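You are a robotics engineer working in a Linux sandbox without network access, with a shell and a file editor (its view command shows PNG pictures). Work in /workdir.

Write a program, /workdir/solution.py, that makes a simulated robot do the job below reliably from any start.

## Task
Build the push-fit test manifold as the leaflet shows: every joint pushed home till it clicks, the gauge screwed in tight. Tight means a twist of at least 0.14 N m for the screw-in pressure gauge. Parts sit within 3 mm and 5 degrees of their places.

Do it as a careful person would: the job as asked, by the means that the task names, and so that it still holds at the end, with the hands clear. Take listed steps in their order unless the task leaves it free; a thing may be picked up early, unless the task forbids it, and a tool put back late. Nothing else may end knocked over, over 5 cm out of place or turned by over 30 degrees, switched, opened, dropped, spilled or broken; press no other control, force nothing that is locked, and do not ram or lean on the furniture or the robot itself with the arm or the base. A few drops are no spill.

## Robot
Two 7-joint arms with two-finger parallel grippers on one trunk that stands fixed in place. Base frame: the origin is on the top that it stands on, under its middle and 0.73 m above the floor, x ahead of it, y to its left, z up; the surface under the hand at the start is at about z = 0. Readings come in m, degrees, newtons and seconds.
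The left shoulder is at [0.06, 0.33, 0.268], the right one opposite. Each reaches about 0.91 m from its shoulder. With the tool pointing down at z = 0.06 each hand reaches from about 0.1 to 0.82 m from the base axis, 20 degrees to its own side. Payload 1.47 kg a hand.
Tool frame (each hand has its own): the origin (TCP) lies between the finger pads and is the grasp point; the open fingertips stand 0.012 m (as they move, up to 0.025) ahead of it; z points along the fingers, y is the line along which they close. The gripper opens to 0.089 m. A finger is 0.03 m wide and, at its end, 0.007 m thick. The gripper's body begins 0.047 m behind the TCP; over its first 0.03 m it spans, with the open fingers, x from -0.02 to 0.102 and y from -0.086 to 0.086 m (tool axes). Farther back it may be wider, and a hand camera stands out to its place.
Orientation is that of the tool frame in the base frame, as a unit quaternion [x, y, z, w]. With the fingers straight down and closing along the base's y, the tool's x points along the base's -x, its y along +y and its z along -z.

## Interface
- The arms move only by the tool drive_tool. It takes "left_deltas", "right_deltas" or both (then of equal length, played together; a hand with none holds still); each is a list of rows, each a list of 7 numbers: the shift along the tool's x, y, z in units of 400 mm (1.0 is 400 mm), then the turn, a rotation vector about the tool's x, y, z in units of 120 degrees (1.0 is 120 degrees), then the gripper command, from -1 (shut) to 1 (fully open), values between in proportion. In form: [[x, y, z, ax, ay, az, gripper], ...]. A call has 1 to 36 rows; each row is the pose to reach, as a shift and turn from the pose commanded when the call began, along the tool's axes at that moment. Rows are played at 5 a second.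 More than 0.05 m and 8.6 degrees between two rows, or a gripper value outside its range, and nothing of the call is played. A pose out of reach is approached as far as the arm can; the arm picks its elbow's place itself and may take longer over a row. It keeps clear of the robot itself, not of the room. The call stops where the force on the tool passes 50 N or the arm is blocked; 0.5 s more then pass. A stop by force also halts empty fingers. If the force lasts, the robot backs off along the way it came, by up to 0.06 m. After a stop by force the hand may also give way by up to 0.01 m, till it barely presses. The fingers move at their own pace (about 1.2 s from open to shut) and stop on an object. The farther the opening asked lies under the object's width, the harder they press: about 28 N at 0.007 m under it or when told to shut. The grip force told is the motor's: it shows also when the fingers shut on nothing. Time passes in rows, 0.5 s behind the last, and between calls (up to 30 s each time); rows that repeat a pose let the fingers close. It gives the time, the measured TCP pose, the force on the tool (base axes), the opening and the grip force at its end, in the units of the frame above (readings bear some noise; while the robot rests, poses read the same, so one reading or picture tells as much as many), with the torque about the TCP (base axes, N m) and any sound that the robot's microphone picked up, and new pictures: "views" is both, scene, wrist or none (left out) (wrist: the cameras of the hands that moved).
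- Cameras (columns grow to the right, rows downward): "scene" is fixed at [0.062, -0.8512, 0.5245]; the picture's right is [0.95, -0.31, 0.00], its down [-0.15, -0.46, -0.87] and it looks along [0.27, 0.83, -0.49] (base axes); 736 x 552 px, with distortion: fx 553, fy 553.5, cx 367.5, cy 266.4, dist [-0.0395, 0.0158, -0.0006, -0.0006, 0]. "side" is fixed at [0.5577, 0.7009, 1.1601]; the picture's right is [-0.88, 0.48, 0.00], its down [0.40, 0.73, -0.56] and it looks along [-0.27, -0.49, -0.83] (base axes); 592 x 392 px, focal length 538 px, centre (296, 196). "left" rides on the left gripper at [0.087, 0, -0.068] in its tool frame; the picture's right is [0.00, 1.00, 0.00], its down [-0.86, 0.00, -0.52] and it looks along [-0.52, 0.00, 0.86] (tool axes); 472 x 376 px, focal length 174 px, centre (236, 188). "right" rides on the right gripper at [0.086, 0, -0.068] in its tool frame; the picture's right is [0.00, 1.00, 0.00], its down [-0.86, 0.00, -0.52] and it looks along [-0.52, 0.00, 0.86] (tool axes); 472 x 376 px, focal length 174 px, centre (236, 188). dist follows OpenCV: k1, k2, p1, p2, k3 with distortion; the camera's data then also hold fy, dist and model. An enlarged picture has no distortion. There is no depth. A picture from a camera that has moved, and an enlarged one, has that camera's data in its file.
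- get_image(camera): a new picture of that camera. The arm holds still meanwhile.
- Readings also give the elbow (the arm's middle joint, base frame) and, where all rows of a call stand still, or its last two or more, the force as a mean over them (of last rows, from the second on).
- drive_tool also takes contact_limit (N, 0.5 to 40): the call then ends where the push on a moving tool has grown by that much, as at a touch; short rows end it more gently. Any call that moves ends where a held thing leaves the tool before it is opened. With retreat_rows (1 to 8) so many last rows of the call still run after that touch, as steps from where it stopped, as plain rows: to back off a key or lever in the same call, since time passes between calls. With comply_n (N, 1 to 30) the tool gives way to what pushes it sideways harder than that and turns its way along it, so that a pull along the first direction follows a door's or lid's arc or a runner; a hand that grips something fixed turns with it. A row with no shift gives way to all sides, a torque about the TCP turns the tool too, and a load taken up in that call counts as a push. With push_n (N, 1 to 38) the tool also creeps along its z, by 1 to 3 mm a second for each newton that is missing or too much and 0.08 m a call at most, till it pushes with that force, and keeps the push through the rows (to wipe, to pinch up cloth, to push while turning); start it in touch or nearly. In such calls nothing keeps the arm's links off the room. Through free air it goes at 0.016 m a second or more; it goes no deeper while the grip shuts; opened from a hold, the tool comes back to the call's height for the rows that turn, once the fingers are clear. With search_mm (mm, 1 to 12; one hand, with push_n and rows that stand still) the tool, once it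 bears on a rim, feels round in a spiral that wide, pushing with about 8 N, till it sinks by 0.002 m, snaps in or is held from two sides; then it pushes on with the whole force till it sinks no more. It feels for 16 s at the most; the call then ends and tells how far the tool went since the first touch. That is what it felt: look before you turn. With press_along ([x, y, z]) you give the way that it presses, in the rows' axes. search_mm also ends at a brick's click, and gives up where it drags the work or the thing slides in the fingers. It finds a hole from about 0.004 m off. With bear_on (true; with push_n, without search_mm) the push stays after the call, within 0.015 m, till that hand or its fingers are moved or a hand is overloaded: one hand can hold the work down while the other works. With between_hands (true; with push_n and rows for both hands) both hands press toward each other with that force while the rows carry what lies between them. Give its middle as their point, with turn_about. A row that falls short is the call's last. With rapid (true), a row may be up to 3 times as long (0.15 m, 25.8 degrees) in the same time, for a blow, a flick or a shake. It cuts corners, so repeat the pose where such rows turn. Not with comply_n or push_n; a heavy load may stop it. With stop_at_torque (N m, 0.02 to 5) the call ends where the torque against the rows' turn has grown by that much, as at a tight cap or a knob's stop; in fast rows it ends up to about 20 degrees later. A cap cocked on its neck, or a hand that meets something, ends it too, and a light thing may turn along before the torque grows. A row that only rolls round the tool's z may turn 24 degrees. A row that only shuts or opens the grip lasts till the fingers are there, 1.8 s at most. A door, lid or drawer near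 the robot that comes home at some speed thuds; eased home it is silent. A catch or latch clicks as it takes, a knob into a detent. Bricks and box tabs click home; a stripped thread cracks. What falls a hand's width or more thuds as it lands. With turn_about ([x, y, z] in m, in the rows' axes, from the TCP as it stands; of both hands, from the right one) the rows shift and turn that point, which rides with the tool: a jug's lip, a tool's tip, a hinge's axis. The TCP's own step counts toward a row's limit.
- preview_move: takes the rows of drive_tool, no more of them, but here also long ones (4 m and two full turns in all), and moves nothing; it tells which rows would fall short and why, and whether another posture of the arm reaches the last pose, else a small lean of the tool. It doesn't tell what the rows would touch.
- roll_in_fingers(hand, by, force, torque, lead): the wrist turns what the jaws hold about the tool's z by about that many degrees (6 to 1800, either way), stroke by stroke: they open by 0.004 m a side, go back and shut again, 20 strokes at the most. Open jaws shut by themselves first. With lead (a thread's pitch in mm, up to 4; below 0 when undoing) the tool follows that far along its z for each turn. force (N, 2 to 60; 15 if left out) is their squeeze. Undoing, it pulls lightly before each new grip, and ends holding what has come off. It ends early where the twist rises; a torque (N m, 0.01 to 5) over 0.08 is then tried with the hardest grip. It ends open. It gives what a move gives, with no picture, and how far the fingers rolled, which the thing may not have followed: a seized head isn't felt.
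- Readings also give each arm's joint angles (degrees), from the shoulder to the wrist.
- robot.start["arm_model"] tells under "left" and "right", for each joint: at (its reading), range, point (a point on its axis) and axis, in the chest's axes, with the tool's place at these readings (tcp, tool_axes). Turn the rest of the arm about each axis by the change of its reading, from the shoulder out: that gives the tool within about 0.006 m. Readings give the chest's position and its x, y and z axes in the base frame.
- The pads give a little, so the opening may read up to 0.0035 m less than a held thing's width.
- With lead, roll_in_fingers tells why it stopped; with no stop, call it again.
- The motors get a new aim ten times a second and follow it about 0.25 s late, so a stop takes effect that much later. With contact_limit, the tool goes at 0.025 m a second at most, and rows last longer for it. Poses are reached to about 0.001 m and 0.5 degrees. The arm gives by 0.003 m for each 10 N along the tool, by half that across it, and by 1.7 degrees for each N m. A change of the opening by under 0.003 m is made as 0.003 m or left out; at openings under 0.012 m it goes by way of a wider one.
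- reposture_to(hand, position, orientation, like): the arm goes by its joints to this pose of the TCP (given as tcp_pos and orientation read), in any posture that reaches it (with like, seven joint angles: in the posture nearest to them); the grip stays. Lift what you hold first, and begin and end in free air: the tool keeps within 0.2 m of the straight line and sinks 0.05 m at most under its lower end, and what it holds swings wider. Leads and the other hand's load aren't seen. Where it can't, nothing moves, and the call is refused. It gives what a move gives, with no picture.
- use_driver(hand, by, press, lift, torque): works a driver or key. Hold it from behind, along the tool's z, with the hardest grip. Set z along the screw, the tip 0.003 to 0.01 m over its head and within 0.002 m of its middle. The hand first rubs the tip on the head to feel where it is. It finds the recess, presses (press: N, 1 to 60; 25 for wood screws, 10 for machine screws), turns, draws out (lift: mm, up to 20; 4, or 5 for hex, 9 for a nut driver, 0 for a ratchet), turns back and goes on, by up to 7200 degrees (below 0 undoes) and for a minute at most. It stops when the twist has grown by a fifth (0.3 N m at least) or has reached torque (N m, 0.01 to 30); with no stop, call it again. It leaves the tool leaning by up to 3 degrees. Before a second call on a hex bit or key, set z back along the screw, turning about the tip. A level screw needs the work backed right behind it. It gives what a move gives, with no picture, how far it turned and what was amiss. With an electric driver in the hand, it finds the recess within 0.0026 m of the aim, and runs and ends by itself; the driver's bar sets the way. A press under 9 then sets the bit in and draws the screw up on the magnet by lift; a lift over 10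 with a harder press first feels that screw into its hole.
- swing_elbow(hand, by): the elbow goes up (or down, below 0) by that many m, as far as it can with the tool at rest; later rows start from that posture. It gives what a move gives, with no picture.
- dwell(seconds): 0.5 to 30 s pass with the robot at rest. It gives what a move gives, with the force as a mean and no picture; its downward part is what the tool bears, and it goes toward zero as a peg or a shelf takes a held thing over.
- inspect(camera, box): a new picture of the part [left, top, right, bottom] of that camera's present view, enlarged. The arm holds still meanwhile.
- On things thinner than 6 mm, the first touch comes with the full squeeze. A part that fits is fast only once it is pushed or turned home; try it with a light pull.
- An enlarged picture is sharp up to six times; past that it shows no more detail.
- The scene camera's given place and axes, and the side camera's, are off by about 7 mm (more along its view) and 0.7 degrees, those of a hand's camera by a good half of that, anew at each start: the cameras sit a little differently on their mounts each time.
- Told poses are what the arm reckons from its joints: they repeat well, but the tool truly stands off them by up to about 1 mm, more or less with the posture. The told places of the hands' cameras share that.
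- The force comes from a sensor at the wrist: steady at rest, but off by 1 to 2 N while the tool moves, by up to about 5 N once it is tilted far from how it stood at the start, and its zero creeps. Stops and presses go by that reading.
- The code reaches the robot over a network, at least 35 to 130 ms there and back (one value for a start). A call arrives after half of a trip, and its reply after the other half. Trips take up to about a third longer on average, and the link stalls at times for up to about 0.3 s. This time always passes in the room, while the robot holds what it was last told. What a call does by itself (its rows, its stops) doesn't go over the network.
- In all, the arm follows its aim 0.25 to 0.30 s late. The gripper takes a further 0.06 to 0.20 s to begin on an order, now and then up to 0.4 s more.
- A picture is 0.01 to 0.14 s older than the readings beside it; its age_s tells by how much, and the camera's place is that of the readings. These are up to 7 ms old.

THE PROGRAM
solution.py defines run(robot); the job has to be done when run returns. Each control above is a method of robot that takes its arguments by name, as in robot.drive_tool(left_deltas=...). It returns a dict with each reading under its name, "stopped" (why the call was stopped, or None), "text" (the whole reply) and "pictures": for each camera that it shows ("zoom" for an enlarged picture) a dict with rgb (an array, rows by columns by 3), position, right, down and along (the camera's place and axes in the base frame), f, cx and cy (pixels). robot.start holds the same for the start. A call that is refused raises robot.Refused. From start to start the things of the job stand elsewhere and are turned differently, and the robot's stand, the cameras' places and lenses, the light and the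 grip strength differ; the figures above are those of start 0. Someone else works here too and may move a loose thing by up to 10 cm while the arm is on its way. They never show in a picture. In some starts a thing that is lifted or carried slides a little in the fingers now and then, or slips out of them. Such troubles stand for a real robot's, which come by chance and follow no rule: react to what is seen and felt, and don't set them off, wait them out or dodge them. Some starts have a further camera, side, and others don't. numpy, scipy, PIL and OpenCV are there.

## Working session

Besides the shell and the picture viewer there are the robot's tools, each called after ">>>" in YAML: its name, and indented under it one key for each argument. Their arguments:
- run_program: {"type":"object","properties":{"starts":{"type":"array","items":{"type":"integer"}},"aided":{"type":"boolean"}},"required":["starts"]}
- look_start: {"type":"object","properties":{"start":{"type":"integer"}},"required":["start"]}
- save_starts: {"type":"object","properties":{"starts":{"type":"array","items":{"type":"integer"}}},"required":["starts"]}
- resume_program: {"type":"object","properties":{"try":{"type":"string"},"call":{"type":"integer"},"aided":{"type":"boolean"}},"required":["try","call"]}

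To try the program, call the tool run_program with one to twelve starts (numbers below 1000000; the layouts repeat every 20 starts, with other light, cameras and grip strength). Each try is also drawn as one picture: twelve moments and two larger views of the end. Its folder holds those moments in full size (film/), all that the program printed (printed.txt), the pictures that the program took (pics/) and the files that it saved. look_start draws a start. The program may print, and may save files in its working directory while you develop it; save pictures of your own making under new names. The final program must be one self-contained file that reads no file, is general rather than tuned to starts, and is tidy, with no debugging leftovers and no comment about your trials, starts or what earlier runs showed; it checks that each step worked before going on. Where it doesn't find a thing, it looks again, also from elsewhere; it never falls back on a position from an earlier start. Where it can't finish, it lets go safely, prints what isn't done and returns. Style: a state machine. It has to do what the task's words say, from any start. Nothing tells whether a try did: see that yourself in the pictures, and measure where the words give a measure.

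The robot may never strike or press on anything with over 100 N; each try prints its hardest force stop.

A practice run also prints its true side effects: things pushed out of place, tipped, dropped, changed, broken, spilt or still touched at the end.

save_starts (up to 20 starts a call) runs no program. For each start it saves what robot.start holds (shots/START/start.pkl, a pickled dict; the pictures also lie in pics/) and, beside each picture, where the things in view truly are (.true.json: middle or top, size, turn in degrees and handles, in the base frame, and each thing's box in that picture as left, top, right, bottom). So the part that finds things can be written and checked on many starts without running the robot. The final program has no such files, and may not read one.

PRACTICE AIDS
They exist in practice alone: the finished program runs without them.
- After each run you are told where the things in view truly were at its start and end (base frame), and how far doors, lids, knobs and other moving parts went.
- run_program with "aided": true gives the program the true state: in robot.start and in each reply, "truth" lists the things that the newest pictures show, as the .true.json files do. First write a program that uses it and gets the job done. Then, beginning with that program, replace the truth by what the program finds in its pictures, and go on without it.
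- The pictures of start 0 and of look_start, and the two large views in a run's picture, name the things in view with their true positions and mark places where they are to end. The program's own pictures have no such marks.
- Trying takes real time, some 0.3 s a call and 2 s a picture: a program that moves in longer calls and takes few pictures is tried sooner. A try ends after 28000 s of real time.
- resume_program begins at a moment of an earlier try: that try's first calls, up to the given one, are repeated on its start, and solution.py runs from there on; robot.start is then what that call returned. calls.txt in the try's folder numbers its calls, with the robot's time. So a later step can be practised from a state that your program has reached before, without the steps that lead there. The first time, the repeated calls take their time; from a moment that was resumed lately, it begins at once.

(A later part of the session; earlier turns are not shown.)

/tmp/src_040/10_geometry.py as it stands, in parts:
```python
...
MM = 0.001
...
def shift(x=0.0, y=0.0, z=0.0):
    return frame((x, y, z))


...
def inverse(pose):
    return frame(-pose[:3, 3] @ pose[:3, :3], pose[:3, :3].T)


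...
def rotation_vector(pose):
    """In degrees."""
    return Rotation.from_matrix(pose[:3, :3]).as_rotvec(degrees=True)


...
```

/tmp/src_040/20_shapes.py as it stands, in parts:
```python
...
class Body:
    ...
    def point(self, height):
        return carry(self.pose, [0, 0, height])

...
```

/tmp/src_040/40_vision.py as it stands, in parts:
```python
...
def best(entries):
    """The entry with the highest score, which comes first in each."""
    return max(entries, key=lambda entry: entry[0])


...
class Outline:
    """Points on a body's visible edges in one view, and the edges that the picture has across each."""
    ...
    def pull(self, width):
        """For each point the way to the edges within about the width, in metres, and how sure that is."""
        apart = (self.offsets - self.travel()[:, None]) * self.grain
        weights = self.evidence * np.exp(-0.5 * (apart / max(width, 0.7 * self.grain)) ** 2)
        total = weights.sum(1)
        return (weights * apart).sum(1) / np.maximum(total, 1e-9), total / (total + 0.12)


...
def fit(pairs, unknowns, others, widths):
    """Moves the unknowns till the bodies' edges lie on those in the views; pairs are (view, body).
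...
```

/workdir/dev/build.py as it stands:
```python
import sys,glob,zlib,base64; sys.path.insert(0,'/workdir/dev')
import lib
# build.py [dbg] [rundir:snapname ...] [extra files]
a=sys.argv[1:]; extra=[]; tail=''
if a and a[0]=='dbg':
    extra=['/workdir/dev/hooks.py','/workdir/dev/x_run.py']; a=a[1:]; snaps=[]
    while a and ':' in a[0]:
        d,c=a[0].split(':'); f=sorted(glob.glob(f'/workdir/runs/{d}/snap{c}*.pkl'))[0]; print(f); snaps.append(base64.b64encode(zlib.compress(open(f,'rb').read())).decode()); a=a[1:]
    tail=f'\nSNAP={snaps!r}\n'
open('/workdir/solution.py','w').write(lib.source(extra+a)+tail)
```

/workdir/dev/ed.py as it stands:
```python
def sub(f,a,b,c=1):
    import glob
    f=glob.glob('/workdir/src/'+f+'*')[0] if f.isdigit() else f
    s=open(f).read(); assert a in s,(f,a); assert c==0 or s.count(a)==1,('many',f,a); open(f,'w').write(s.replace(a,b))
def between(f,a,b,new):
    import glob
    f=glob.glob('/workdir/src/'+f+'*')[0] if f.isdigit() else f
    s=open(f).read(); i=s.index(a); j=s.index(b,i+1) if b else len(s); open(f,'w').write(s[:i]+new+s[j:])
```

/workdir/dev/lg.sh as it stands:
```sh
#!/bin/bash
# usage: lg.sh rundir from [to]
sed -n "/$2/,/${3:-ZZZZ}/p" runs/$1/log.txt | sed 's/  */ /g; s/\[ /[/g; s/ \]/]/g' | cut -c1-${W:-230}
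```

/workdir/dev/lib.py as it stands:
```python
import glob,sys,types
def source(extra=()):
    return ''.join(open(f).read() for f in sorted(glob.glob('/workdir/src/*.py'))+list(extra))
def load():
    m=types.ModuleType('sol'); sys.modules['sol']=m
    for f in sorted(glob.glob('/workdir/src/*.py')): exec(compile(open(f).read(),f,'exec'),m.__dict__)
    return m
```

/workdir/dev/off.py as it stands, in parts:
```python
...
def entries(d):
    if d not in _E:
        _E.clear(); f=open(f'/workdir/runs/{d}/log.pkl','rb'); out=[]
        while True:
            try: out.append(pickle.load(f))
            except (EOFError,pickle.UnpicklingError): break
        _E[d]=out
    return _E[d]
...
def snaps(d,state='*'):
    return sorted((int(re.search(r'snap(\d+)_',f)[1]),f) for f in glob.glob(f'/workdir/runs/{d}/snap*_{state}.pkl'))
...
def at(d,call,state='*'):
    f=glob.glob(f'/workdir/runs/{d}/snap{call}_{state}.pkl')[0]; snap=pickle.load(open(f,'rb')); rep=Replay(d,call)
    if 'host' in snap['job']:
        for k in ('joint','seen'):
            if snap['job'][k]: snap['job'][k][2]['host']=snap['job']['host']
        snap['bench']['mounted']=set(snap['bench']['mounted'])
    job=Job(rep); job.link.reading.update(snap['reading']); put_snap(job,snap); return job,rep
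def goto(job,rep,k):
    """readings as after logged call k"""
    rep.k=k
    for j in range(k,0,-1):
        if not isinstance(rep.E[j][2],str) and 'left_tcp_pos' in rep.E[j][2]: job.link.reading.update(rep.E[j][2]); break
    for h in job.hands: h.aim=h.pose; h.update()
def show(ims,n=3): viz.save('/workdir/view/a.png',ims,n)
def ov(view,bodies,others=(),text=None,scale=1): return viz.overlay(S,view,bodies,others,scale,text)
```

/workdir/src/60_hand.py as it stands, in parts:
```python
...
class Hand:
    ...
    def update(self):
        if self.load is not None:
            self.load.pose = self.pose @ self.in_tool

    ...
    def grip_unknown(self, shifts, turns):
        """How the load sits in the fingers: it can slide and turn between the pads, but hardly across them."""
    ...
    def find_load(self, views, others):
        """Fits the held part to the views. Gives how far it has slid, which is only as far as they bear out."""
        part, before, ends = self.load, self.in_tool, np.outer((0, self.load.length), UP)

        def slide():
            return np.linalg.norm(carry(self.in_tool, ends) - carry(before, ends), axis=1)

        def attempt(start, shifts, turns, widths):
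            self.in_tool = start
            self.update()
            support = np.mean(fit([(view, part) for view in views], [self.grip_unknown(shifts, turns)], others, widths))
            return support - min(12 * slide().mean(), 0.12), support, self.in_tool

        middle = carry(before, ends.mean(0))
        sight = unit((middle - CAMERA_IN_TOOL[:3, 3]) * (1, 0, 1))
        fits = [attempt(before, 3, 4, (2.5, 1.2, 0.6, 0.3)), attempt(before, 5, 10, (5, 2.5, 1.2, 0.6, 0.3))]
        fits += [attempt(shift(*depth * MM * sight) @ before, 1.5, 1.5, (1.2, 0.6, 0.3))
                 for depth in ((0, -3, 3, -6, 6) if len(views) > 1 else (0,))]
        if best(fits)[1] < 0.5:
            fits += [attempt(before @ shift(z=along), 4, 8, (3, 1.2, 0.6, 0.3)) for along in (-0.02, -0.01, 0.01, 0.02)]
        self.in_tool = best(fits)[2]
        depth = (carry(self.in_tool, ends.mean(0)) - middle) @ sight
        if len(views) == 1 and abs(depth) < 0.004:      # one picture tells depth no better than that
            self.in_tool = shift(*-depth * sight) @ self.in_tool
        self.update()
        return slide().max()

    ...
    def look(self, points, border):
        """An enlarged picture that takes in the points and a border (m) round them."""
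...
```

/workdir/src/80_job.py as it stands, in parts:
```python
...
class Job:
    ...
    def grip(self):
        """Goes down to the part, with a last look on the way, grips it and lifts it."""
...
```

```bash
cd /workdir/dev && cat > t92.py <<'EOF'
from off import *
d='042_start268'
job,rep=at(d,129,'grip')
orig=Hand.find_load
cases=[]
def spy(self,views,others):
    cases.append((self,views,others,self.in_tool.copy(),self.pose.copy(),rep.k, dict(self.link.reading)))
    r=orig(self,views,others)
    print('slide',r, rep.k)
    return r
Hand.find_load=spy
try:
    job.grip()
except Done: print('done')
hand,views,others,before,pose,k,_=cases[0]
part=hand.load
print(part.name,part.length,[ (p.colour) for p in part.pieces])
ims=[]
for along in np.arange(-35,36,5):
    hand.in_tool=before@shift(z=along*MM); hand.update()
    s=np.mean(fit([(v,part) for v in views],[hand.grip_unknown(3,6)],others,(3,1.2,0.6,0.3)))
    rel=inverse(before)@hand.in_tool
    print(along,round(s,3),rel[:3,3]*1000, np.round(rotation_vector(rel),1))
    if along in(-25,-20,0): ims.append(ov(views[0],[part],text=str(along)))
show(ims)
EOF
python t92.py; cat ../src/20_shapes.py | sed -n 1,180p
```

```text
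# ---------------------------------------------------------------------------
# What the kit looks like. A shape is a set of coloured convex pieces for the
# cameras and a few coarse solids for keeping clear. Sizes are given in mm.
# ---------------------------------------------------------------------------

@dataclass
class Piece:
    corners: np.ndarray
    colour: str
    layer: int = 2      # lower layers are painted first, whatever their distance
    coaxial: bool = False


@dataclass
class Solid:
    pose: np.ndarray
    half: np.ndarray
    round: bool         # a cylinder along z, else a box
    bulge: float = 0.0  # it is thicker by this all round

    def moved(self, pose):
        return replace(self, pose=pose @ self.pose)


def lathe(colour, *profile, sides=36, at=np.eye(4), layer=2):
    """A convex turned piece along z; the profile is a series of (height, radius)."""
    angles = np.arange(sides) * 2 * np.pi / sides
    rings = [np.c_[r * np.cos(angles), r * np.sin(angles), np.full(sides, z)] for z, r in profile]
    return Piece(carry(at, np.vstack(rings) * MM), colour, layer, sides > 6 and np.allclose(at[:2, 2:], 0))


def hexagon(colour, bottom, top, radius):
    return lathe(colour, (bottom, radius), (top, radius), sides=6, at=turn('z', 30))


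def block(colour, xs, ys, zs, at=np.eye(4), layer=2):
    return Piece(carry(at, np.array(list(itertools.product(xs, ys, zs))) * MM), colour, layer)


def merged(first, second):
    return replace(first, corners=np.vstack([first.corners, second.corners]))


def cylinder(radius, bottom, top, at=np.eye(4)):
    return Solid(at @ shift(z=(bottom + top) / 2 * MM), np.array([radius, 1e3, (top - bottom) / 2]) * MM, True)


def box(xs, ys, zs, at=np.eye(4)):
    spans = np.array([xs, ys, zs]) * MM
    return Solid(at @ shift(*spans.mean(1)), np.abs(spans[:, 1] - spans[:, 0]) / 2, False)


def spot(x, y, z=0.0):
    return shift(x * MM, y * MM, z * MM)


@dataclass(eq=False)
class Body:
    """A thing of the kit. A part's origin is the middle of the end that goes down, z its axis."""
    name: str
    pieces: list
    solids: list
    length: float = 0.0
    radius: float = 0.0
    grips: tuple = ()   # where the fingers may hold it: (from, to) along z, half the width, its middle's x
    pose: np.ndarray = None
    sunk: float = 0.0   # how much of its lower end is out of sight in a hole
    front: int = 0      # bodies with a higher number are painted over those with a lower one

    def point(self, height):
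        return carry(self.pose, [0, 0, height])

    def middle(self):
        return self.point(self.length / 2)

    def about_middle(self, place, axes):
        """The pose that has the part's middle at the place."""
        return shift(*place) @ axes @ shift(z=-self.length / 2)

    def reversed(self):
        """Its pose, were it turned end for end."""
        return self.pose @ shift(z=self.length) @ turn('x', 180)

    def placed_solids(self):
        return [solid.moved(self.pose) for solid in self.solids]


def socket_pieces(at=np.eye(4), collet='grey'):
    """The collet and ribbed nut of a push-fit socket whose mouth is at z = 0, facing down."""
    return [lathe('black', (-0.05, 7.9), at=at),
            lathe(collet, (0, 11), (3, 11), at=at),
            lathe('white', (3, 12.3), (4.2, 13.4), (16, 13.4), (18, 11.7), at=at)]


def make_pipe(colour, length, tape):
    pieces = [lathe('copper', (0, 7.5), (tape[0], 7.5)),
              lathe(colour, (tape[0], 7.6), (tape[1], 7.6)),
              lathe('copper', (tape[1], 7.5), (length, 7.5)),
              lathe('bore', (length + 0.05, 6.7)), lathe('bore', (-0.05, 6.7))]
    return Body(colour + ' pipe', pieces, [cylinder(7.5, 0, length)], length * MM, 7.5 * MM, ((0, length, 7.5, 0),))


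def make_parts():
    lever_side, nut = spot(0, 0, 37) @ turn('y', 90), (4, 16, 13.3, 0)
    parts = [
        make_pipe('red', 130, (94, 106)),
        make_pipe('blue', 75, (39, 51)),
        make_pipe('green', 100, (64, 76)),
        make_pipe('yellow', 60, (24.9, 36.9)),
        Body('gauge fitting',
             socket_pieces() + [lathe('white', (18, 11.7), (27, 11.7)),
                                hexagon('white', 27, 41, 13.6),
                                lathe('brass', (41.05, 8)), lathe('hidden', (41.1, 6.6))],
             [cylinder(13.5, 0, 41)], 41 * MM, 13.4 * MM, (nut, (27, 41, 12.9, 0))),
        Body('gauge',
             [lathe('brass', (0, 6.5), (12, 6.5)), lathe('brass', (12, 8), (20, 8)),
              lathe('black', (20, 22.6), (22, 24.6), (38, 24.6)), lathe('chrome', (38, 25), (42, 25), (43, 24)),
              lathe('white', (43.05, 22))],
             [cylinder(8, 0, 20), cylinder(25, 20, 43)], 43 * MM, 25 * MM, ((20, 43, 25, 0),)),
        Body('relief valve',
             socket_pieces() + [lathe('white', (18, 11.7), (26, 11.7)),
                                lathe('brass', (26, 11.2), (35, 11.2)),
                                lathe('brass', (35, 9), (58, 9)),
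                                lathe('red', (58, 9.5), (59, 10.4), (66, 10.4), (68, 8.5))],
             [cylinder(13.4, 0, 36), cylinder(10.5, 36, 68)], 68 * MM, 13.4 * MM, (nut, (56, 68, 10.3, 0))),
        Body('shut-off valve',
             socket_pieces() + socket_pieces(spot(0, 0, 74) @ turn('x', 180))
             + [lathe('white', (18, 11.7), (21, 11.7)), lathe('white', (53, 11.7), (56, 11.7)),
                lathe('white', (21, 11.6), (23, 12.9), (51, 12.9), (53, 11.6)),
                lathe('white', (12, 6.5), (18.8, 6.5), at=lever_side),
                merged(block('blue', (18.8, 23.5), (-4.9, 4.9), (30, 66)),
                       block('blue', (19.7, 22.6), (-5.8, 5.8), (29.6, 66.4)))],
             [cylinder(13.4, 0, 74), box((12, 24), (-5.8, 5.8), (29.5, 66.5))], 74 * MM, 13.4 * MM,
             (nut, (58, 70, 13.3, 0), (30, 51, 18.3, 5.4))),
        Body('stop end',
             socket_pieces() + [lathe('white', (18, 11.7), (26, 11.7), (28.5, 10.6), (31, 9.2))],
             [cylinder(13.4, 0, 31)], 31 * MM, 13.4 * MM, (nut,))]
    return {part.name: part for part in parts}


TEES = {'green': -95, 'red': 0, 'blue': 95}     # mm along the manifold's y; its dots lie toward -x
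TEE_TOP = 72
BOARD_TOP = 5
PEGS = ((-45, 80), (-45, 0), (45, 80), (0, -80))
CUP = (45, 0)
RACK_HOLES = ((-40, -30), (-40, 30), (40, -30), (40, 30))
RACK_TOP, RACK_FLOOR = 22, 5


def make_fixtures():
    header = spot(0, 0, 36) @ turn('x', -90)
    pieces = [block('white', (-44, 44), (-184, 184), (0, 20), layer=0),
              lathe('copper', (-178, 7.5), (160, 7.5), at=header, layer=1),
              lathe('brass', (160, 10), (178, 10), at=header), lathe('brass', (178, 4), (198, 4), at=header)]
    solids = [box((-44, 44), (-184, 184), (0, 20)), cylinder(14, -180, 185, header), cylinder(5, 185, 210, header)]
    for colour, y in TEES.items():
        pieces += [lathe(colour, (20, 7), at=spot(-31, y), layer=1),
                   lathe('white', (y - 33, 13), (y + 33, 13), at=header, layer=1.5)]
        pieces += socket_pieces(spot(0, y, TEE_TOP) @ turn('x', 180), colour)
        solids.append(cylinder(13.5, 20, TEE_TOP, spot(0, y)))
    manifold = Body('manifold', pieces, solids)

    board = Body('board',
                 [block('wood', (-75, 75), (-110, 110), (0, BOARD_TOP), layer=0),
                  lathe('wood', (5, 13.5), (14, 13.5), at=spot(*CUP)), lathe('bore', (14.05, 7), at=spot(*CUP))],
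                 [box((-75, 75), (-110, 110), (-20, BOARD_TOP)), cylinder(13.5, 0, 15, spot(*CUP))]
                 + [cylinder(6.5, 0, 16, spot(*peg)) for peg in PEGS])

    rack_box = (-70, 70), (-60, 60), (0, RACK_TOP)
    holes = [lathe('bore', (RACK_TOP, 8.3), at=spot(*hole), layer=1) for hole in RACK_HOLES]
    rack = Body('rack', [block('wood', *rack_box, layer=0)] + holes, [box(*rack_box)])

    sheet = turn('y', 27)
    leaflet = Body('leaflet', [block('white', (0, 1), (-210, 210), (0, 110), at=sheet),
                               block('hidden', (0, 1), (-210, 210), (110, 297), at=sheet)],
                   [box((-2, 60), (-213, 213), (0, 302), sheet), box((60, 200), (-213, 213), (0, 110)),
                    box((110, 200), (-213, 213), (0, 270))])
    return {body.name: body for body in (manifold, board, rack, leaflet)}Traceback (most recent call last):
  File "/workdir/dev/t92.py", line 13, in <module>
    job.grip()
    ~~~~~~~~^^
  File "/workdir/src/80_job.py", line 249, in grip
    rating = self.bench.settle(part, view, self.view) + self.bench.resemblance(part, view)
             ~~~~~~~~~~~~~~~~~^^^^^^^^^^^^^^^^^^^^^^^
  File "/workdir/src/50_bench.py", line 316, in settle
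    return fit([(view, part) for view in views], [unknown], self.known(), (2, 1, 0.5, 0.3))[0]
           ~~~^^^^^^^^^^^^^^^^^^^^^^^^^^^^^^^^^^^^^^^^^^^^^^^^^^^^^^^^^^^^^^^^^^^^^^^^^^^^^
  File "/workdir/src/40_vision.py", line 359, in fit
    outlines = [Outline(view, body, others, 2.5 * width) for view, body in pairs]
                ~~~~~~~^^^^^^^^^^^^^^^^^^^^^^^^^^^^^^^^^
  File "/workdir/src/40_vision.py", line 259, in __init__
    canvas, strokes = paint(view, [body] + [other for other in others if other is not body] + view.scenery)
                                                                                              ^^^^^^^^^^^^
AttributeError: 'NoneType' object has no attribute 'scenery'
```

```bash
cd /workdir/dev && ls ../runs/042_start268/snap* | sed 's/.*snap//' | sort -n | tr '\n' ' '; W=170 ./lg.sh 042_start268 "^129" "^150" 2>/dev/null | head -5; grep -n "" ../runs/042_start268/log.txt | sed -n 150,215p | cut -c1-170; cat x_run.py
```

```text
0_survey.pkl 14_calibrate.pkl 37_search.pkl 56_approach.pkl 56_next_step.pkl 56_search.pkl 60_grip.pkl 68_carry.pkl 74_align.pkl 79_seat.pkl 81_push.pkl 86_release.pkl 88_approach.pkl 88_check.pkl 88_next_step.pkl 88_search.pkl 94_grip.pkl 102_carry.pkl 107_align.pkl 112_seat.pkl 114_push.pkl 121_release.pkl 123_approach.pkl 123_check.pkl 123_next_step.pkl 123_search.pkl 129_grip.pkl 137_carry.pkl 147_align.pkl 152_seat.pkl 166_recover.pkl 170_carry.pkl 177_align.pkl 182_seat.pkl 196_recover.pkl 200_set_down.pkl 213_approach.pkl 216_grip.pkl 224_carry.pkl 230_align.pkl 235_seat.pkl 237_push.pkl 241_release.pkl 243_approach.pkl 243_check.pkl 243_next_step.pkl 243_search.pkl 249_grip.pkl 257_carry.pkl 263_align.pkl 268_seat.pkl 270_push.pkl 277_release.pkl 279_approach.pkl 279_check.pkl 279_next_step.pkl 279_search.pkl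 284_grip.pkl 292_carry.pkl 297_align.pkl 302_seat.pkl 304_screw.pkl 308_release.pkl 310_approach.pkl 310_check.pkl 310_next_step.pkl 310_search.pkl 315_grip.pkl 323_carry.pkl 330_align.pkl 335_seat.pkl 337_push.pkl 342_release.pkl 344_approach.pkl 344_check.pkl 344_next_step.pkl 344_search.pkl 354_grip.pkl 362_carry.pkl 371_align.pkl 376_seat.pkl 378_push.pkl 381_release.pkl 383_check.pkl 389_twist.pkl 402_check.pkl 406_twist.pkl 416_check.pkl 420_approach.pkl 420_next_step.pkl 420_search.pkl 427_grip.pkl 435_carry.pkl 441_align.pkl 446_seat.pkl 448_push.pkl 452_release.pkl 454_approach.pkl 454_check.pkl 454_next_step.pkl 454_search.pkl 461_grip.pkl 469_carry.pkl 478_align.pkl 483_seat.pkl 485_push.pkl 493_release.pkl 495_check.pkl 495_next_step.pkl 495_press.pkl 520_check.pkl 520_next_step.pkl 520_press.pkl 538_check.pkl 538_next_step.pkl 538_press.pkl 557_check.pkl 557_next_step.pkl 561_finish.pkl 561_next_step.pkl 150:      end-mouth [ 0.  -0.2 -9.7] aimed [ 0.   0.  -9.5] lean 0.1
151:== push blue pipe call 114
152:115 drive r 6 {'contact_limit': 15} t 224.4 [268.6 141.7 107.3] F [-0.5 -1.4  3.1] T [-0.02  0.01  0.01] w 0.0143 28.2   
153:      end-mouth [  0.3   0.4 -17.8] aimed [  0.   0. -20.] lean 0.1
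154:116 drive r 1  t 225.2 [268.7 141.7 107.2] F [-1.7 -3.7  7.5] T [-0.08  0.06  0.02] w 0.0143 27.5   
155:      end-mouth [  0.3   0.4 -17.9] aimed [ -0.1  -0.2 -22. ] lean 0.2
156:117 drive r 1  t 226.0 [268.6 141.6 107.1] F [-1.8 -3.1  9.9] T [-0.07  0.1   0.02] w 0.0143 27.9   
157:      end-mouth [  0.3   0.5 -18. ] aimed [ -0.4  -0.8 -24. ] lean 0.1
158:118 drive r 1  t 226.8 [268.7 141.6 107.1] F [-2.5 -4.5 13.5] T [-0.11  0.16  0.03] w 0.0143 28.7   
159:      end-mouth [  0.3   0.6 -18. ] aimed [ -0.7  -1.2 -26. ] lean 0.3
160:119 drive r 1  t 227.7 [268.6 141.5 107. ] F [-2.3 -5.4 16.4] T [-0.15  0.17  0.03] w 0.0143 27.7   
161:      end-mouth [  0.3   0.5 -18.1] aimed [ -1.2  -1.9 -28. ] lean 0.2
162:120 drive r 1  t 228.5 [268.4 141.  105.8] F [-1.4 -3.3 16.3] T [-0.14  0.2   0.03] w 0.0143 28.1   ['heard: snap']
163:      end-mouth [  0.2   0.1 -19.3] aimed [ -1.5  -2.7 -30. ] lean 0.3
164:121 drive r 3  t 229.7 [268.4 141.1 105.8] F [-0.1 -0.3 -0.1] T [0.05 0.01 0.  ] w 0.0143 27.8   
165:      end-mouth [  0.2   0.  -19.3] aimed [  0.2   0.1 -19.3] lean 0.1
166:== release blue pipe call 121
167:122 drive r 1  t 230.9 [268.4 141.1 105.8] F [ 0.  -0.2 -0.5] T [0.04 0.   0.  ] w 0.0273 0.1   
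168:123 drive r 4  t 232.4 [277.8 131.5 154. ] F [ 0.  -0.3 -0.5] T [0.05 0.   0.  ] w 0.0273 0.2   
169:== check blue pipe call 123
170:== next_step blue pipe call 123
171:== search green pipe call 123
172:== approach green pipe call 123
173:124 repos l 0  t 237.3 [219.4 520.1 430. ] F [-0.3  0.1 -0.8] T [-0.01 -0.02  0.01] w 0.0405 0.1 [-44 -30   1 109  -7 112 150]  
174:125 drive l 1  t 238.1 [219.8 520.  429.8] F [-0.2 -0.1 -0.4] T [ 0.02 -0.02  0.  ] w 0.0405 0.1   
175:126 repos r 0  t 239.8 [499.7 215.6 346.9] F [ 0.2 -0.2 -0.5] T [0.06 0.   0.03] w 0.0273 0.0 [ 50  28 -15  75  57  65 120]  
176:127 repos r 0  t 241.6 [270.4 362.6 169.2] F [ 0.2 -0.3 -0.3] T [0.06 0.02 0.02] w 0.0273 0.1 [ 71  46  -1  63  11  59 141]  
177:128 drive r 1  t 242.6 [270.2 362.7 169.7] F [ 0.4 -0.2 -0.6] T [0.04 0.05 0.02] w 0.0352 0.0   
178:   fit 17 green pipe support 0.80 moved [ 0.1  0.3 -0.2] [ 0.  0. -2.] at [264.4 385.2   3.9] lean 0.3
179:   resemblance 0.57 approach
180:== grip green pipe call 129 pitch -15 [-6.  0. 68.] cost 1.00 right
181:130 drive r 5  t 244.6 [265.9 379.2 107.1] F [ 0.6  0.2 -0.3] T [-0.03  0.08  0.04] w 0.0352 0.0   
182:   fit 18 green pipe support 0.76 moved [0.2 0.2 0.7] [ 0.1  0.  -2.3] at [264.6 385.4   4.5] lean 0.3
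183:   fit 18 green pipe support 0.69 moved [0.2 0.2 0.7] [ 0.1  0.  -2.3] at [264.6 385.4   4.5] lean 0.3
184:   resemblance 0.54 grip
185:132 drive r 1  t 245.8 [266.4 379.9 101.4] F [ 0.3  0.  -0.4] T [0.   0.03 0.02] w 0.0352 0.1   
186:133 drive r 10 {'contact_limit': 6} t 248.4 [266.3 379.8  73.3] F [ 0.4 -0.2 -0.5] T [0.04 0.05 0.03] w 0.0352 0.1   
187:134 drive r 1  t 249.8 [266.4 379.8  73.2] F [ 0.5 -0.1 -0.4] T [0.04 0.03 0.03] w 0.0143 27.5   
188:135 drive r 5  t 251.5 [266.3 379.5 107.4] F [ 0.3 -0.4 -0.9] T [0.08 0.04 0.02] w 0.0143 28.4   
189:136 drive r 4  t 252.9 [271.5 363.5 170.3] F [ 0.8 -0.4 -0.2] T [0.03 0.09 0.03] w 0.0143 27.6   
190:   in_tool [12.2 -0.  66.3] [-0.285  0.    -0.958]
191:   fit 19 green pipe support 0.39 moved [ 0.2 -0.5  1.4] [-1.5 -0.4  0. ] at [269.8 368.5 103.1] lean 1.7
192:== carry green pipe call 137
193:138 repos r 0  t 255.6 [352.1  18.1 178.5] F [-0.1 -0.3 -0.3] T [ 0.03 -0.03  0.  ] w 0.0143 28.2 [ 50   4  -4 120  10  62  76]  
194:139 repos r 0  t 256.9 [271.6 -48.7 154.6] F [ 2.4 -1.2  0.5] T [ 0.15 -0.32 -0.05] w 0.0143 27.9 [ 49 -12  -4 142  16  58  54]  
195:140 drive r 1  t 257.7 [271.5 -48.3 154.5] F [ 2.2 -1.5  0.8] T [ 0.01 -0.15 -0.02] w 0.0143 28.3   
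196:   in_tool [30.5 -0.  57.1] [-0.643  0.    -0.766]
197:   fit 20 green pipe support 0.49 moved [19.  -6.4  3.8] [ -7.4 -22.2   0. ] at [284.  -52.6  91.2] lean 23.7
198:142 repos r 0  t 259.3 [276.5 -50.5 231.8] F [ 0.1 -0.3 -0.9] T [ 0.05  0.03 -0.01] w 0.0143 28.4 [ 47 -17  -4 133  14  72  57]  
199:143 repos r 0  t 260.5 [277.7 -50.7 150.6] F [ 1.1  1.1 -0.5] T [ 0.05 -0.13  0.  ] w 0.0143 27.9 [ 36   3  -3 131  31  76  36]  
200:144 drive r 1  t 261.3 [277.7 -50.6 150.5] F [ 0.1  0.6 -0.7] T [ 0.03 -0.05  0.01] w 0.0143 28.1   
201:   in_tool [32.1 -0.3 56.5] [-0.666  0.    -0.746]
202:   fit 21 green pipe support 0.47 moved [ 1.6 -0.2 -0.6] [-0.6 -1.7 -0. ] at [267.  -46.6  86.5] lean 2.1
203:146 repos l 0  t 265.3 [315.4 110.  259.7] F [ 0.  -0.1 -0.1] T [-0.01  0.   -0.01] w 0.0405 0.0 [ 16 -30   1 146  42  72  71]  
204:147 drive l 1  t 266.1 [315.7 109.7 259.2] F [-0.1  0.  -0.1] T [-0.01 -0.02  0.01] w 0.0405 0.1   
205:== align green pipe call 147
206:   fit 22 manifold support 0.63 moved [0.3 0.5 0.2] [0. 0. 0.] at [265.   49.4   0.2] lean 0.0
207:   fit 22 manifold support 0.62 moved [0.3 0.5 0.2] [0. 0. 0.] at [265.   49.4   0.2] lean 0.0
208:   in_tool [31.5 -0.3 59.2] [-0.635  0.    -0.772]
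209:   fit 23 green pipe support 0.55 moved [-2.   0.7 -1.7] [0.7 2.2 0. ] at [265.  -46.   84.8] lean 0.3
210:   in_tool [31.5 -0.3 59.2] [-0.635  0.    -0.772]
211:   fit 23 green pipe support 0.69 moved [-2.   0.7 -1.7] [0.7 2.2 0. ] at [265.  -46.   84.8] lean 0.3
212:150 drive r 2  t 268.1 [277.7 -50.3 146.2] F [ 0.4  0.5 -1.2] T [0.04 0.02 0.01] w 0.0143 27.6   
213:      end-mouth [-0.  -0.1  8.4] aimed [ 0. -0.  8.] lean 0.3
214:   fit 24 manifold support 0.65 moved [ 0.2  0.5 -0.1] [0. 0. 0.] at [264.9  49.4  -0.1] lean 0.0
215:   fit 24 manifold support 0.69 moved [ 0.2  0.5 -0.1] [0. 0. 0.] at [264.9  49.4  -0.1] lean 0.0

def _rgb(view):
    t=view.tone; g=t[...,2]-(t[...,0]+t[...,1])/3
    return np.clip(np.exp(np.dstack([g+t[...,0],g,g+t[...,1]]))-8,0,255).astype(np.uint8)
def run(robot):
    import os,sys
    rec=Recorder(robot); snap=SNAP and min((pickle.loads(zlib.decompress(base64.b64decode(x))) for x in SNAP),key=lambda x:sum(np.abs(np.array(x['reading'][k])-robot.start[k]).sum() for k in('left_joint angles','right_joint angles','clock')))
    if snap:
        rec.n=snap['n']; rec.start=dict(snap['reading']); rec.start.update({k:v for k,v in robot.start.items() if k!='pictures'}); rec.start['pictures']={s:dict(f=f,cx=c[0],cy=c[1],rgb=np.zeros((376,472,3))) for s,(f,c) in snap['cams'].items()}
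    job=Job(rec); G=globals(); fit0=fit; cnt=[0]; os.makedirs('fits',exist_ok=True); state=['']
    def fit1(pairs,unknowns,others,widths):
        before=[b.pose for _,b in pairs]; r=fit0(pairs,unknowns,others,widths)
        if state[0] in('survey','calibrate') or (pairs[0][1].front==2 and len(unknowns)==1 and isinstance(unknowns[0],GripUnknown)): return r
        return draw(pairs,others,r,before)
    def draw(pairs,others,r,before):
        cnt[0]+=1; ims={}
        for (v,b),s,p0 in zip(pairs,r,before):
            if v.tone.shape[0]>400: continue
            im=ims.setdefault(id(v),_rgb(v)); o=Outline(v,b,list(others),.001)
            if len(o.points):
                for p,u in zip(o.pixels,o.pull(.00035)[1]): im[int(round(p[1])),int(round(p[0]))]=(0,255,0) if u>.5 else (255,0,255)
            if b.front==2 and job.hand.in_tool is not None: rec.note('   in_tool',np.round(job.hand.in_tool[:3,3]*1000,1),np.round(job.hand.in_tool[:3,2],3))
            rec.note('   fit',cnt[0],b.name,'support %.2f'%s,'moved',np.round((b.pose-p0)[:3,3]*1000,1),np.round(rotation_vector(b.pose@inverse(p0)),1),'at',np.round(b.pose[:3,3]*1000,1),'lean %.1f'%lean(b.pose))
        if state[0] in('align','carry','check','exp','grip','approach') and False:
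            pickle.dump(([(v.tone.astype(np.float16),v.told,v.lens.correction,v.lens.table,v.focal,v.centre,[(x.name,[(p.corners.astype(np.float32),p.colour) for p in x.pieces],x.pose,x.front) for x in v.scenery],b.name,b.pose,b.front,b.sunk) for v,b in pairs]),open(f'fit{cnt[0]:03d}.pkl','wb'))
        for k,im in enumerate(ims.values()):
            cv2.putText(im,f'{cnt[0]} {state[0]} '+' '.join('%.2f'%s for s in r),(3,12),0,.45,(255,255,0),1); cv2.imwrite(f'fit{cnt[0]:03d}{"abcdefgh"[k]}.jpg',im[:,:,::-1],[1,95])
        return r
    G['fit']=fit1
    fl0=Hand.find_load
    def fl(h,views,others):
        p0=h.load.pose; r=fl0(h,views,others); prs=[(v,h.load) for v in views]
        os_=[Outline(v,h.load,list(others),.001) for v in views]
        draw(prs,others,[float(o.pull(.00035)[1].sum()/max(len(o.points),20)) for o in os_],[p0]*len(views)); return r
    Hand.find_load=fl
    def wrap(name):
        f=getattr(job,name)
        def g():
            state[0]=name; t=time.process_time(); mv=job.hand and job.hand.entered
            rec.note('==',name,job.part and job.part.name,'call',rec.n,*(('pitch',mv.grasp.pitch,np.round(mv.grasp.pose[:3,3]*1000),'cost %.2f'%mv.cost,mv.hand.side) if name=='grip' else ()))
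            pickle.dump(take_snap(job,name,rec.n),open(f'snap{rec.n}_{name}.pkl','wb'))
            try: return f()
            except Setback as e: rec.note('!! setback',e); raise
        g.__name__=name; setattr(job,name,g)
    for name in 'survey calibrate search approach grip set_down take_out carry align seat push release press twist screw check recover give_up finish next_step'.split():
        if hasattr(job,name): wrap(name)
    pin0=Bench.pin_down
    def pin(b,p,views,place):
        st=state[0]; state[0]='survey'; r=pin0(b,p,views,place); state[0]=st
        rec.note('   pin_down',p.name,np.round(place*1000),r,*((np.round(p.middle()*1000,1),np.round(p.pose[:3,2],2)) if r else ()))
        return r
    Bench.pin_down=pin
    res0=Bench.resemblance
    def res(b,p,v):
        r=res0(b,p,v)
        if state[0]!='survey': rec.note('   resemblance %.2f'%r,state[0])
        return r
    Bench.resemblance=res
    play0=Hand.play
    def play(h,poses,**o):
        r=play0(h,poses,**o)
        if h.load is not None and state[0] in('align','seat','push','exp') and job.seen:
            rec.note('      end-mouth',np.round((h.load.pose[:3,3]-job.seen.mouth)*1000,1),'aimed',np.round(((poses[-1]@h.in_tool)[:3,3]-job.seen.mouth)*1000,1),'lean %.1f'%lean(h.load.pose))
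        return r
    Hand.play=play
    if snap:
        put_snap(job,snap); job.survey=getattr(job,snap['state'])
        if 'experiment' in G: state[0]='exp'; job.survey=lambda: experiment(job,rec)
    try: job.run()
    finally:
        pickle.dump(dict(poses={x.name:x.pose for x in job.bench.known()},extent=job.bench.extent,lens=[(h.lens.correction,h.lens.white,h.lens.table) for h in job.hands]),open('poses.pkl','wb'))
        print('clock',job.link.reading['clock'],'cpu',round(time.process_time()))

import zlib,base64
def _enc(job,v):
    if isinstance(v,Hand): return ('@hand',v.side)
    if isinstance(v,Body): return ('@body',v.name)
    if isinstance(v,(Joint,Grasp,Move)): return ('@obj',type(v).__name__,{k:_enc(job,x) for k,x in v.__dict__.items()})
    return v
def _dec(job,v):
    if isinstance(v,tuple) and len(v) and isinstance(v[0],str):
        if v[0]=='@hand': return job.hands[v[1]=='left']
        if v[0]=='@body': return (job.bench.parts|job.bench.fixtures)[v[1]]
        if v[0]=='@obj': return globals()[v[1]](**{k:_dec(job,x) for k,x in v[2].items()})
    return v
def take_snap(job,state,n):
    b=job.bench
    return dict(state=state,n=n,reading={k:v for k,v in job.link.reading.items() if k!='pictures'},cams={h.side:(h.focal,h.centre) for h in job.hands},clicks=job.link.clicks,
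      job={k:_enc(job,v) for k,v in job.__dict__.items() if k not in('link','bench','hands','planner','overviews','view','sought') and not callable(v)},
      bench={k:v for k,v in b.__dict__.items() if k not in('parts','fixtures')},bodies={k:(x.pose,x.sunk,x.front) for k,x in (b.parts|b.fixtures).items()},
      hands=[({k:_enc(job,v) for k,v in h.__dict__.items() if k not in('link','other','arm','lens')},dict(h.lens.__dict__)) for h in job.hands])
def put_snap(job,s):
    b=job.bench; b.__dict__.update(s['bench']); job.link.clicks=s['clicks']
    for k,(p,su,fr) in s['bodies'].items(): x=(b.parts|b.fixtures)[k]; x.pose,x.sunk,x.front=p,su,fr
    job.__dict__.update({k:_dec(job,v) for k,v in s['job'].items()})
    for h,(d,l) in zip(job.hands,s['hands']): h.__dict__.update({k:_dec(job,v) for k,v in d.items()}); h.lens.__dict__.update(l)
```

```bash
cd /workdir/dev && cat > t92.py <<'EOF'
from off import *
d='042_start268'
job,rep=at(d,137,'carry')
goto(job,rep,136)
hand,part=job.hand,job.part
views=[hand.look([part.point(0), part.point(part.length)], 0.015)]
before=hand.in_tool.copy(); others=[]
ims=[]
for along in np.arange(-35,36,5):
    hand.in_tool=before@shift(z=along*MM); hand.update()
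    s=np.mean(fit([(v,part) for v in views],[hand.grip_unknown(3,6)],others,(3,1.2,0.6,0.3)))
    rel=inverse(before)@hand.in_tool
    print(along,round(s,3),rel[:3,3]*1000, np.round(rotation_vector(rel),1))
    if along in(-25,-20,-15,-10,0,10): ims.append(ov(views[0],[part],text=str(along)))
show(ims)
EOF
python t92.py
```

```text
-35 0.704 [ -1.0969  -1.5478 -35.9744] [-0.7  0.4  0. ]
-30 0.705 [ -1.0855  -1.5473 -35.8133] [-0.8  0.5  0. ]
-25 0.437 [ -5.2399  -7.8251 -26.4448] [-3.4  2.2  0. ]
-20 0.434 [ -0.1004  -0.0574 -20.4095] [ 0.8 -0.6 -0. ]
-15 0.45 [  1.9177   3.1954 -14.3615] [ 5.5 -3.6 -0. ]
-10 0.412 [ 0.8044  1.2061 -9.7255] [-1.   0.7  0. ]
-5 0.411 [ 1.1171  1.9886 -8.2055] [ 4.8 -3.2 -0. ]
0 0.443 [ 1.6905  2.8065 -1.664 ] [ 5.5 -3.6 -0. ]
5 0.49 [2.0753 3.6233 3.2001] [ 8.6 -5.7 -0. ]
10 0.468 [1.4954 2.6949 3.306 ] [ 7.5 -4.9 -0. ]
15 0.451 [ 1.9959  3.5828 13.1811] [10.2 -6.7 -0. ]
20 0.406 [ 0.9212  1.2042 20.8437] [ 0. -0. -0.]
25 0.368 [-2.2986 -3.7373 25.9724] [-5.9  3.9  0. ]
30 0.404 [-2.1496 -3.5207 26.3704] [-7.9  5.2  0. ]
35 0.424 [-4.7534 -7.5518 36.7071] [-15.9  10.5   0. ]
```

View /workdir/view/a.png

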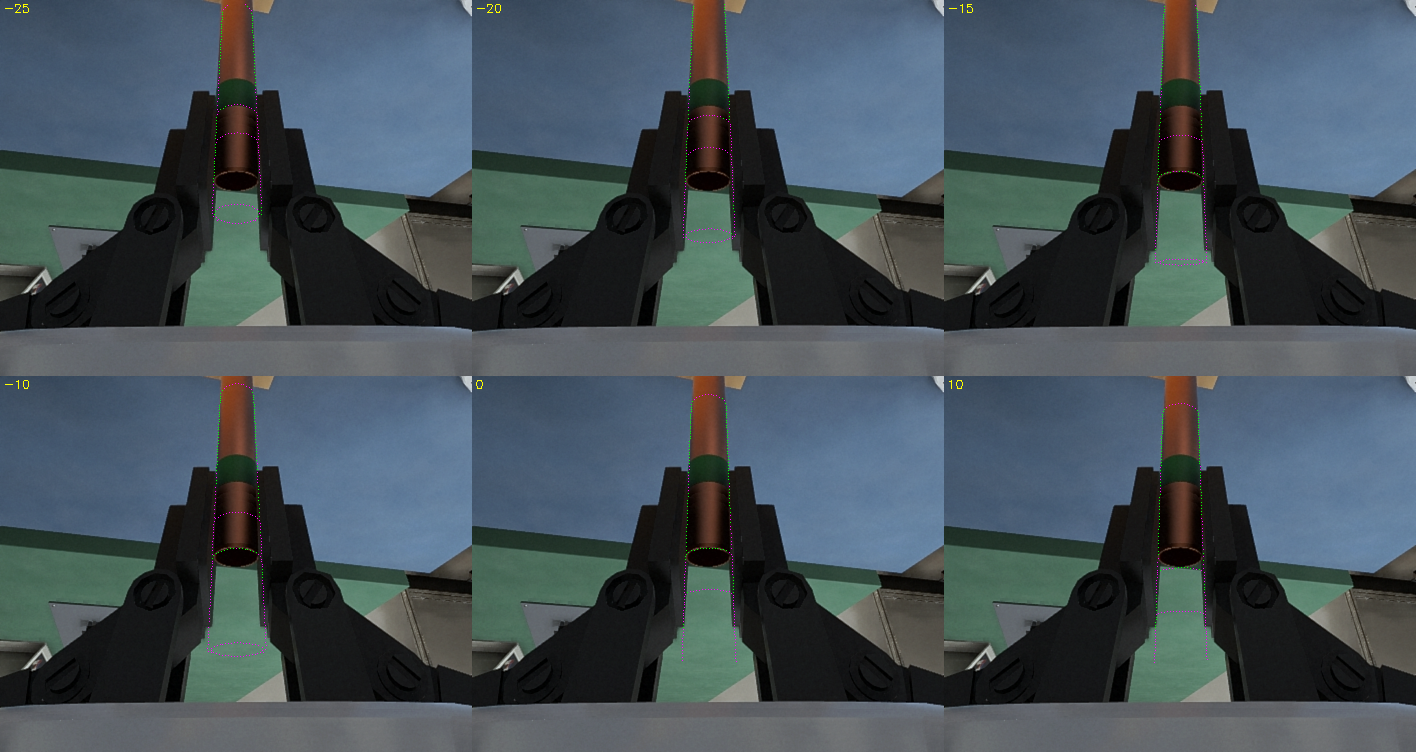

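```bash
cd /workdir && python - <<'EOF'
import sys; sys.path.insert(0,'dev')
from ed import *
sub('60',"""        if best(fits)[1] < 0.5:
            fits += [attempt(before @ shift(z=along), 4, 8, (3, 1.2, 0.6, 0.3)) for along in (-0.02, -0.01, 0.01, 0.02)]
""","""        if best(fits)[1] < 0.6:     # it may have slid far along its axis, which leaves a pipe's long edges in place
            held_at = -before[:3, 3] @ before[:3, 2]
            fits += [attempt(before @ shift(z=along), 4, 8, (3, 1.2, 0.6, 0.3)) for along in np.arange(-70, 71, 8) * MM
                     if abs(along) > 0.005 and -0.012 < held_at - along < part.length + 0.012]
""")
EOF
cd dev && cat > t93.py <<'EOF'
from off import *
import sys
for d in sorted(x.split('/')[-1] for r in sys.argv[1:] for x in glob.glob(f'/workdir/runs/{r}_start*')):
    E=entries(d); out=[]
    for call,f in snaps(d,'carry'):
        if E[call][0]!='inspect': continue
        job,rep=at(d,call,'carry'); goto(job,rep,call-1)
        hand,part=job.hand,job.part
        if hand.load is None: continue
        try: view=hand.look([part.point(0), part.point(part.length)], 0.015)
        except Done: continue
        t=time.process_time(); r=hand.find_load([view],[]); t=time.process_time()-t
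        o=Outline(view,part,[],.001); s=o.pull(.00035)[1].sum()/max(len(o.points),20)
        out.append(f'{part.name[:6]}@{call} {r*1000:.0f}mm {s:.2f} {t:.1f}s' if r>.0025 or s<.6 else '.')
    print(d,' '.join(out),flush=True)
EOF
timeout 550 python t93.py 042 040 039
```

```text
039_start240 red pi@72 0mm 0.51 1.0s . . . . . . . stop e@396 0mm 0.53 0.8s
039_start241 red pi@62 0mm 0.54 0.4s . . . gauge@294 0mm 0.59 0.6s . . . .
039_start242 red pi@86 0mm 0.48 0.6s blue p@121 0mm 0.60 0.3s . . . relief@265 0mm 0.48 0.6s shut-o@301 1mm 0.37 0.8s . .
039_start243 . . . . . . . . stop e@438 0mm 0.55 0.4s
039_start244 red pi@67 0mm 0.57 0.7s . . . gauge@218 0mm 0.57 0.7s . . . .
039_start245 red pi@93 0mm 0.60 0.3s . . . . . relief@309 1mm 0.60 0.3s . . .
039_start250 red pi@82 0mm 0.54 0.3s . green @154 0mm 0.58 0.4s . . . . . . . .
039_start253 red pi@158 0mm 0.59 0.4s . . . . . . . . .
040_start246 red pi@117 0mm 0.53 0.7s red pi@146 0mm 0.59 0.3s blue p@180 0mm 0.59 0.3s green @216 0mm 0.54 0.3s . . . . . .
040_start247 red pi@65 0mm 0.57 0.6s . green @140 0mm 0.60 0.3s . . relief@248 0mm 0.49 0.5s shut-o@285 1mm 0.52 0.6s . stop e@398 0mm 0.54 0.3s
040_start248 red pi@68 0mm 0.57 0.8s . . . . relief@245 0mm 0.56 0.4s . . . stop e@393 0mm 0.55 0.4s
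040_start249 red pi@87 0mm 0.58 0.4s . . . . . shut-o@308 0mm 0.44 0.3s . stop e@421 0mm 0.60 0.3s
040_start251 red pi@90 0mm 0.44 0.7s blue p@129 0mm 0.58 0.3s . . . relief@280 0mm 0.59 0.3s shut-o@319 0mm 0.56 0.3s . . stop e@459 0mm 0.53 0.3s
040_start252 . . . . . relief@329 0mm 0.60 0.4s . . .
040_start254 red pi@173 0mm 0.56 1.0s . green @247 0mm 0.58 0.3s . gauge@322 0mm 0.56 0.4s . . . .
040_start256 red pi@119 0mm 0.58 0.7s . . . . relief@321 1mm 0.56 0.8s . . .
042_start262 red pi@85 0mm 0.59 0.6s . . . . relief@254 0mm 0.58 0.3s . . .
042_start264 . . . . . . . . .
042_start268 red pi@68 0mm 0.57 0.6s . green @137 36mm 0.70 0.6s green @170 25mm 0.54 0.6s . . . relief@323 0mm 0.59 0.6s . . .
042_start271 red pi@114 0mm 0.59 0.7s . . . . relief@335 0mm 0.59 0.6s shut-o@376 0mm 0.58 0.3s . stop e@473 0mm 0.58 0.3s
042_start274 red pi@113 0mm 0.59 0.3s . . . . . . . .
042_start276 red pi@67 0mm 0.53 0.6s blue p@101 0mm 0.59 0.3s . . . relief@252 0mm 0.57 0.6s shut-o@293 0mm 0.52 0.2s . .
042_start277 red pi@49 0mm 0.52 0.7s . . . . relief@342 0mm 0.53 0.3s . . .
042_start278 . . green @150 0mm 0.59 0.3s . . . . . .
```

```bash
cd /workdir && awk 'length>120' src/*.py; python dev/build.py dbg 042_start268:123_approach && sed -n 120,126p runs/042_start268/calls.txt | cut -c1-150
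```

```text
/workdir/runs/042_start268/snap123_approach.pkl
120 228.5 s drive_tool
121 229.7 s drive_tool
122 230.9 s drive_tool
123 232.4 s drive_tool
124 237.3 s reposture_to
125 238.1 s drive_tool
126 239.8 s reposture_to
```

>>> resume_program:
  try: "042_start268"
  call: 123

```text
start 268: the program ran to its end; ended at 821 s after 305 calls; force stops 0; side effects: none; picture: runs/043_start268/film.png
truly, at the start (base frame, m): red-taped copper pipe middle [0.345, 0.385, 0.07], turned -90.0 degrees; blue-taped copper pipe middle [0.345, 0.325, 0.043], turned -90.0 degrees; green-taped copper pipe middle [0.265, 0.385, 0.055], turned -90.0 degrees; push-fit gauge fitting middle [0.156, -0.04, 0.013], turned 113.0 degrees; screw-in pressure gauge middle [0.3, -0.264, 0.027], turned -30.0 degrees; push-fit relief valve middle [0.185, -0.248, 0.012], turned -18.0 degrees; push-fit shut-off valve middle [0.171, 0.049, 0.011], turned 140.0 degrees; yellow-taped copper pipe middle [0.384, 0.149, 0.008], turned -177.0 degrees; push-fit stop end middle [0.438, -0.185, 0.016], turned -174.0 degrees; leaflet middle [0.573, 0.047, 0.133], turned -88.0 degrees
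truly, at the end (base frame, m): red-taped copper pipe middle [0.265, 0.05, 0.117], turned -90.0 degrees; blue-taped copper pipe middle [0.265, 0.145, 0.09], turned -60.0 degrees; green-taped copper pipe middle [0.265, -0.045, 0.102], turned -34.0 degrees; push-fit gauge fitting middle [0.265, 0.05, 0.183], turned -45.0 degrees; screw-in pressure gauge middle [0.265, 0.05, 0.214], turned 48.0 degrees; push-fit relief valve middle [0.265, -0.045, 0.166], turned 67.0 degrees; push-fit shut-off valve middle [0.26, 0.145, 0.144], turned -89.0 degrees; yellow-taped copper pipe middle [0.265, 0.145, 0.191], turned 44.0 degrees; push-fit stop end middle [0.265, 0.144, 0.216], turned -67.0 degrees
The manifold is built.
clock 821.4 cpu 89
```

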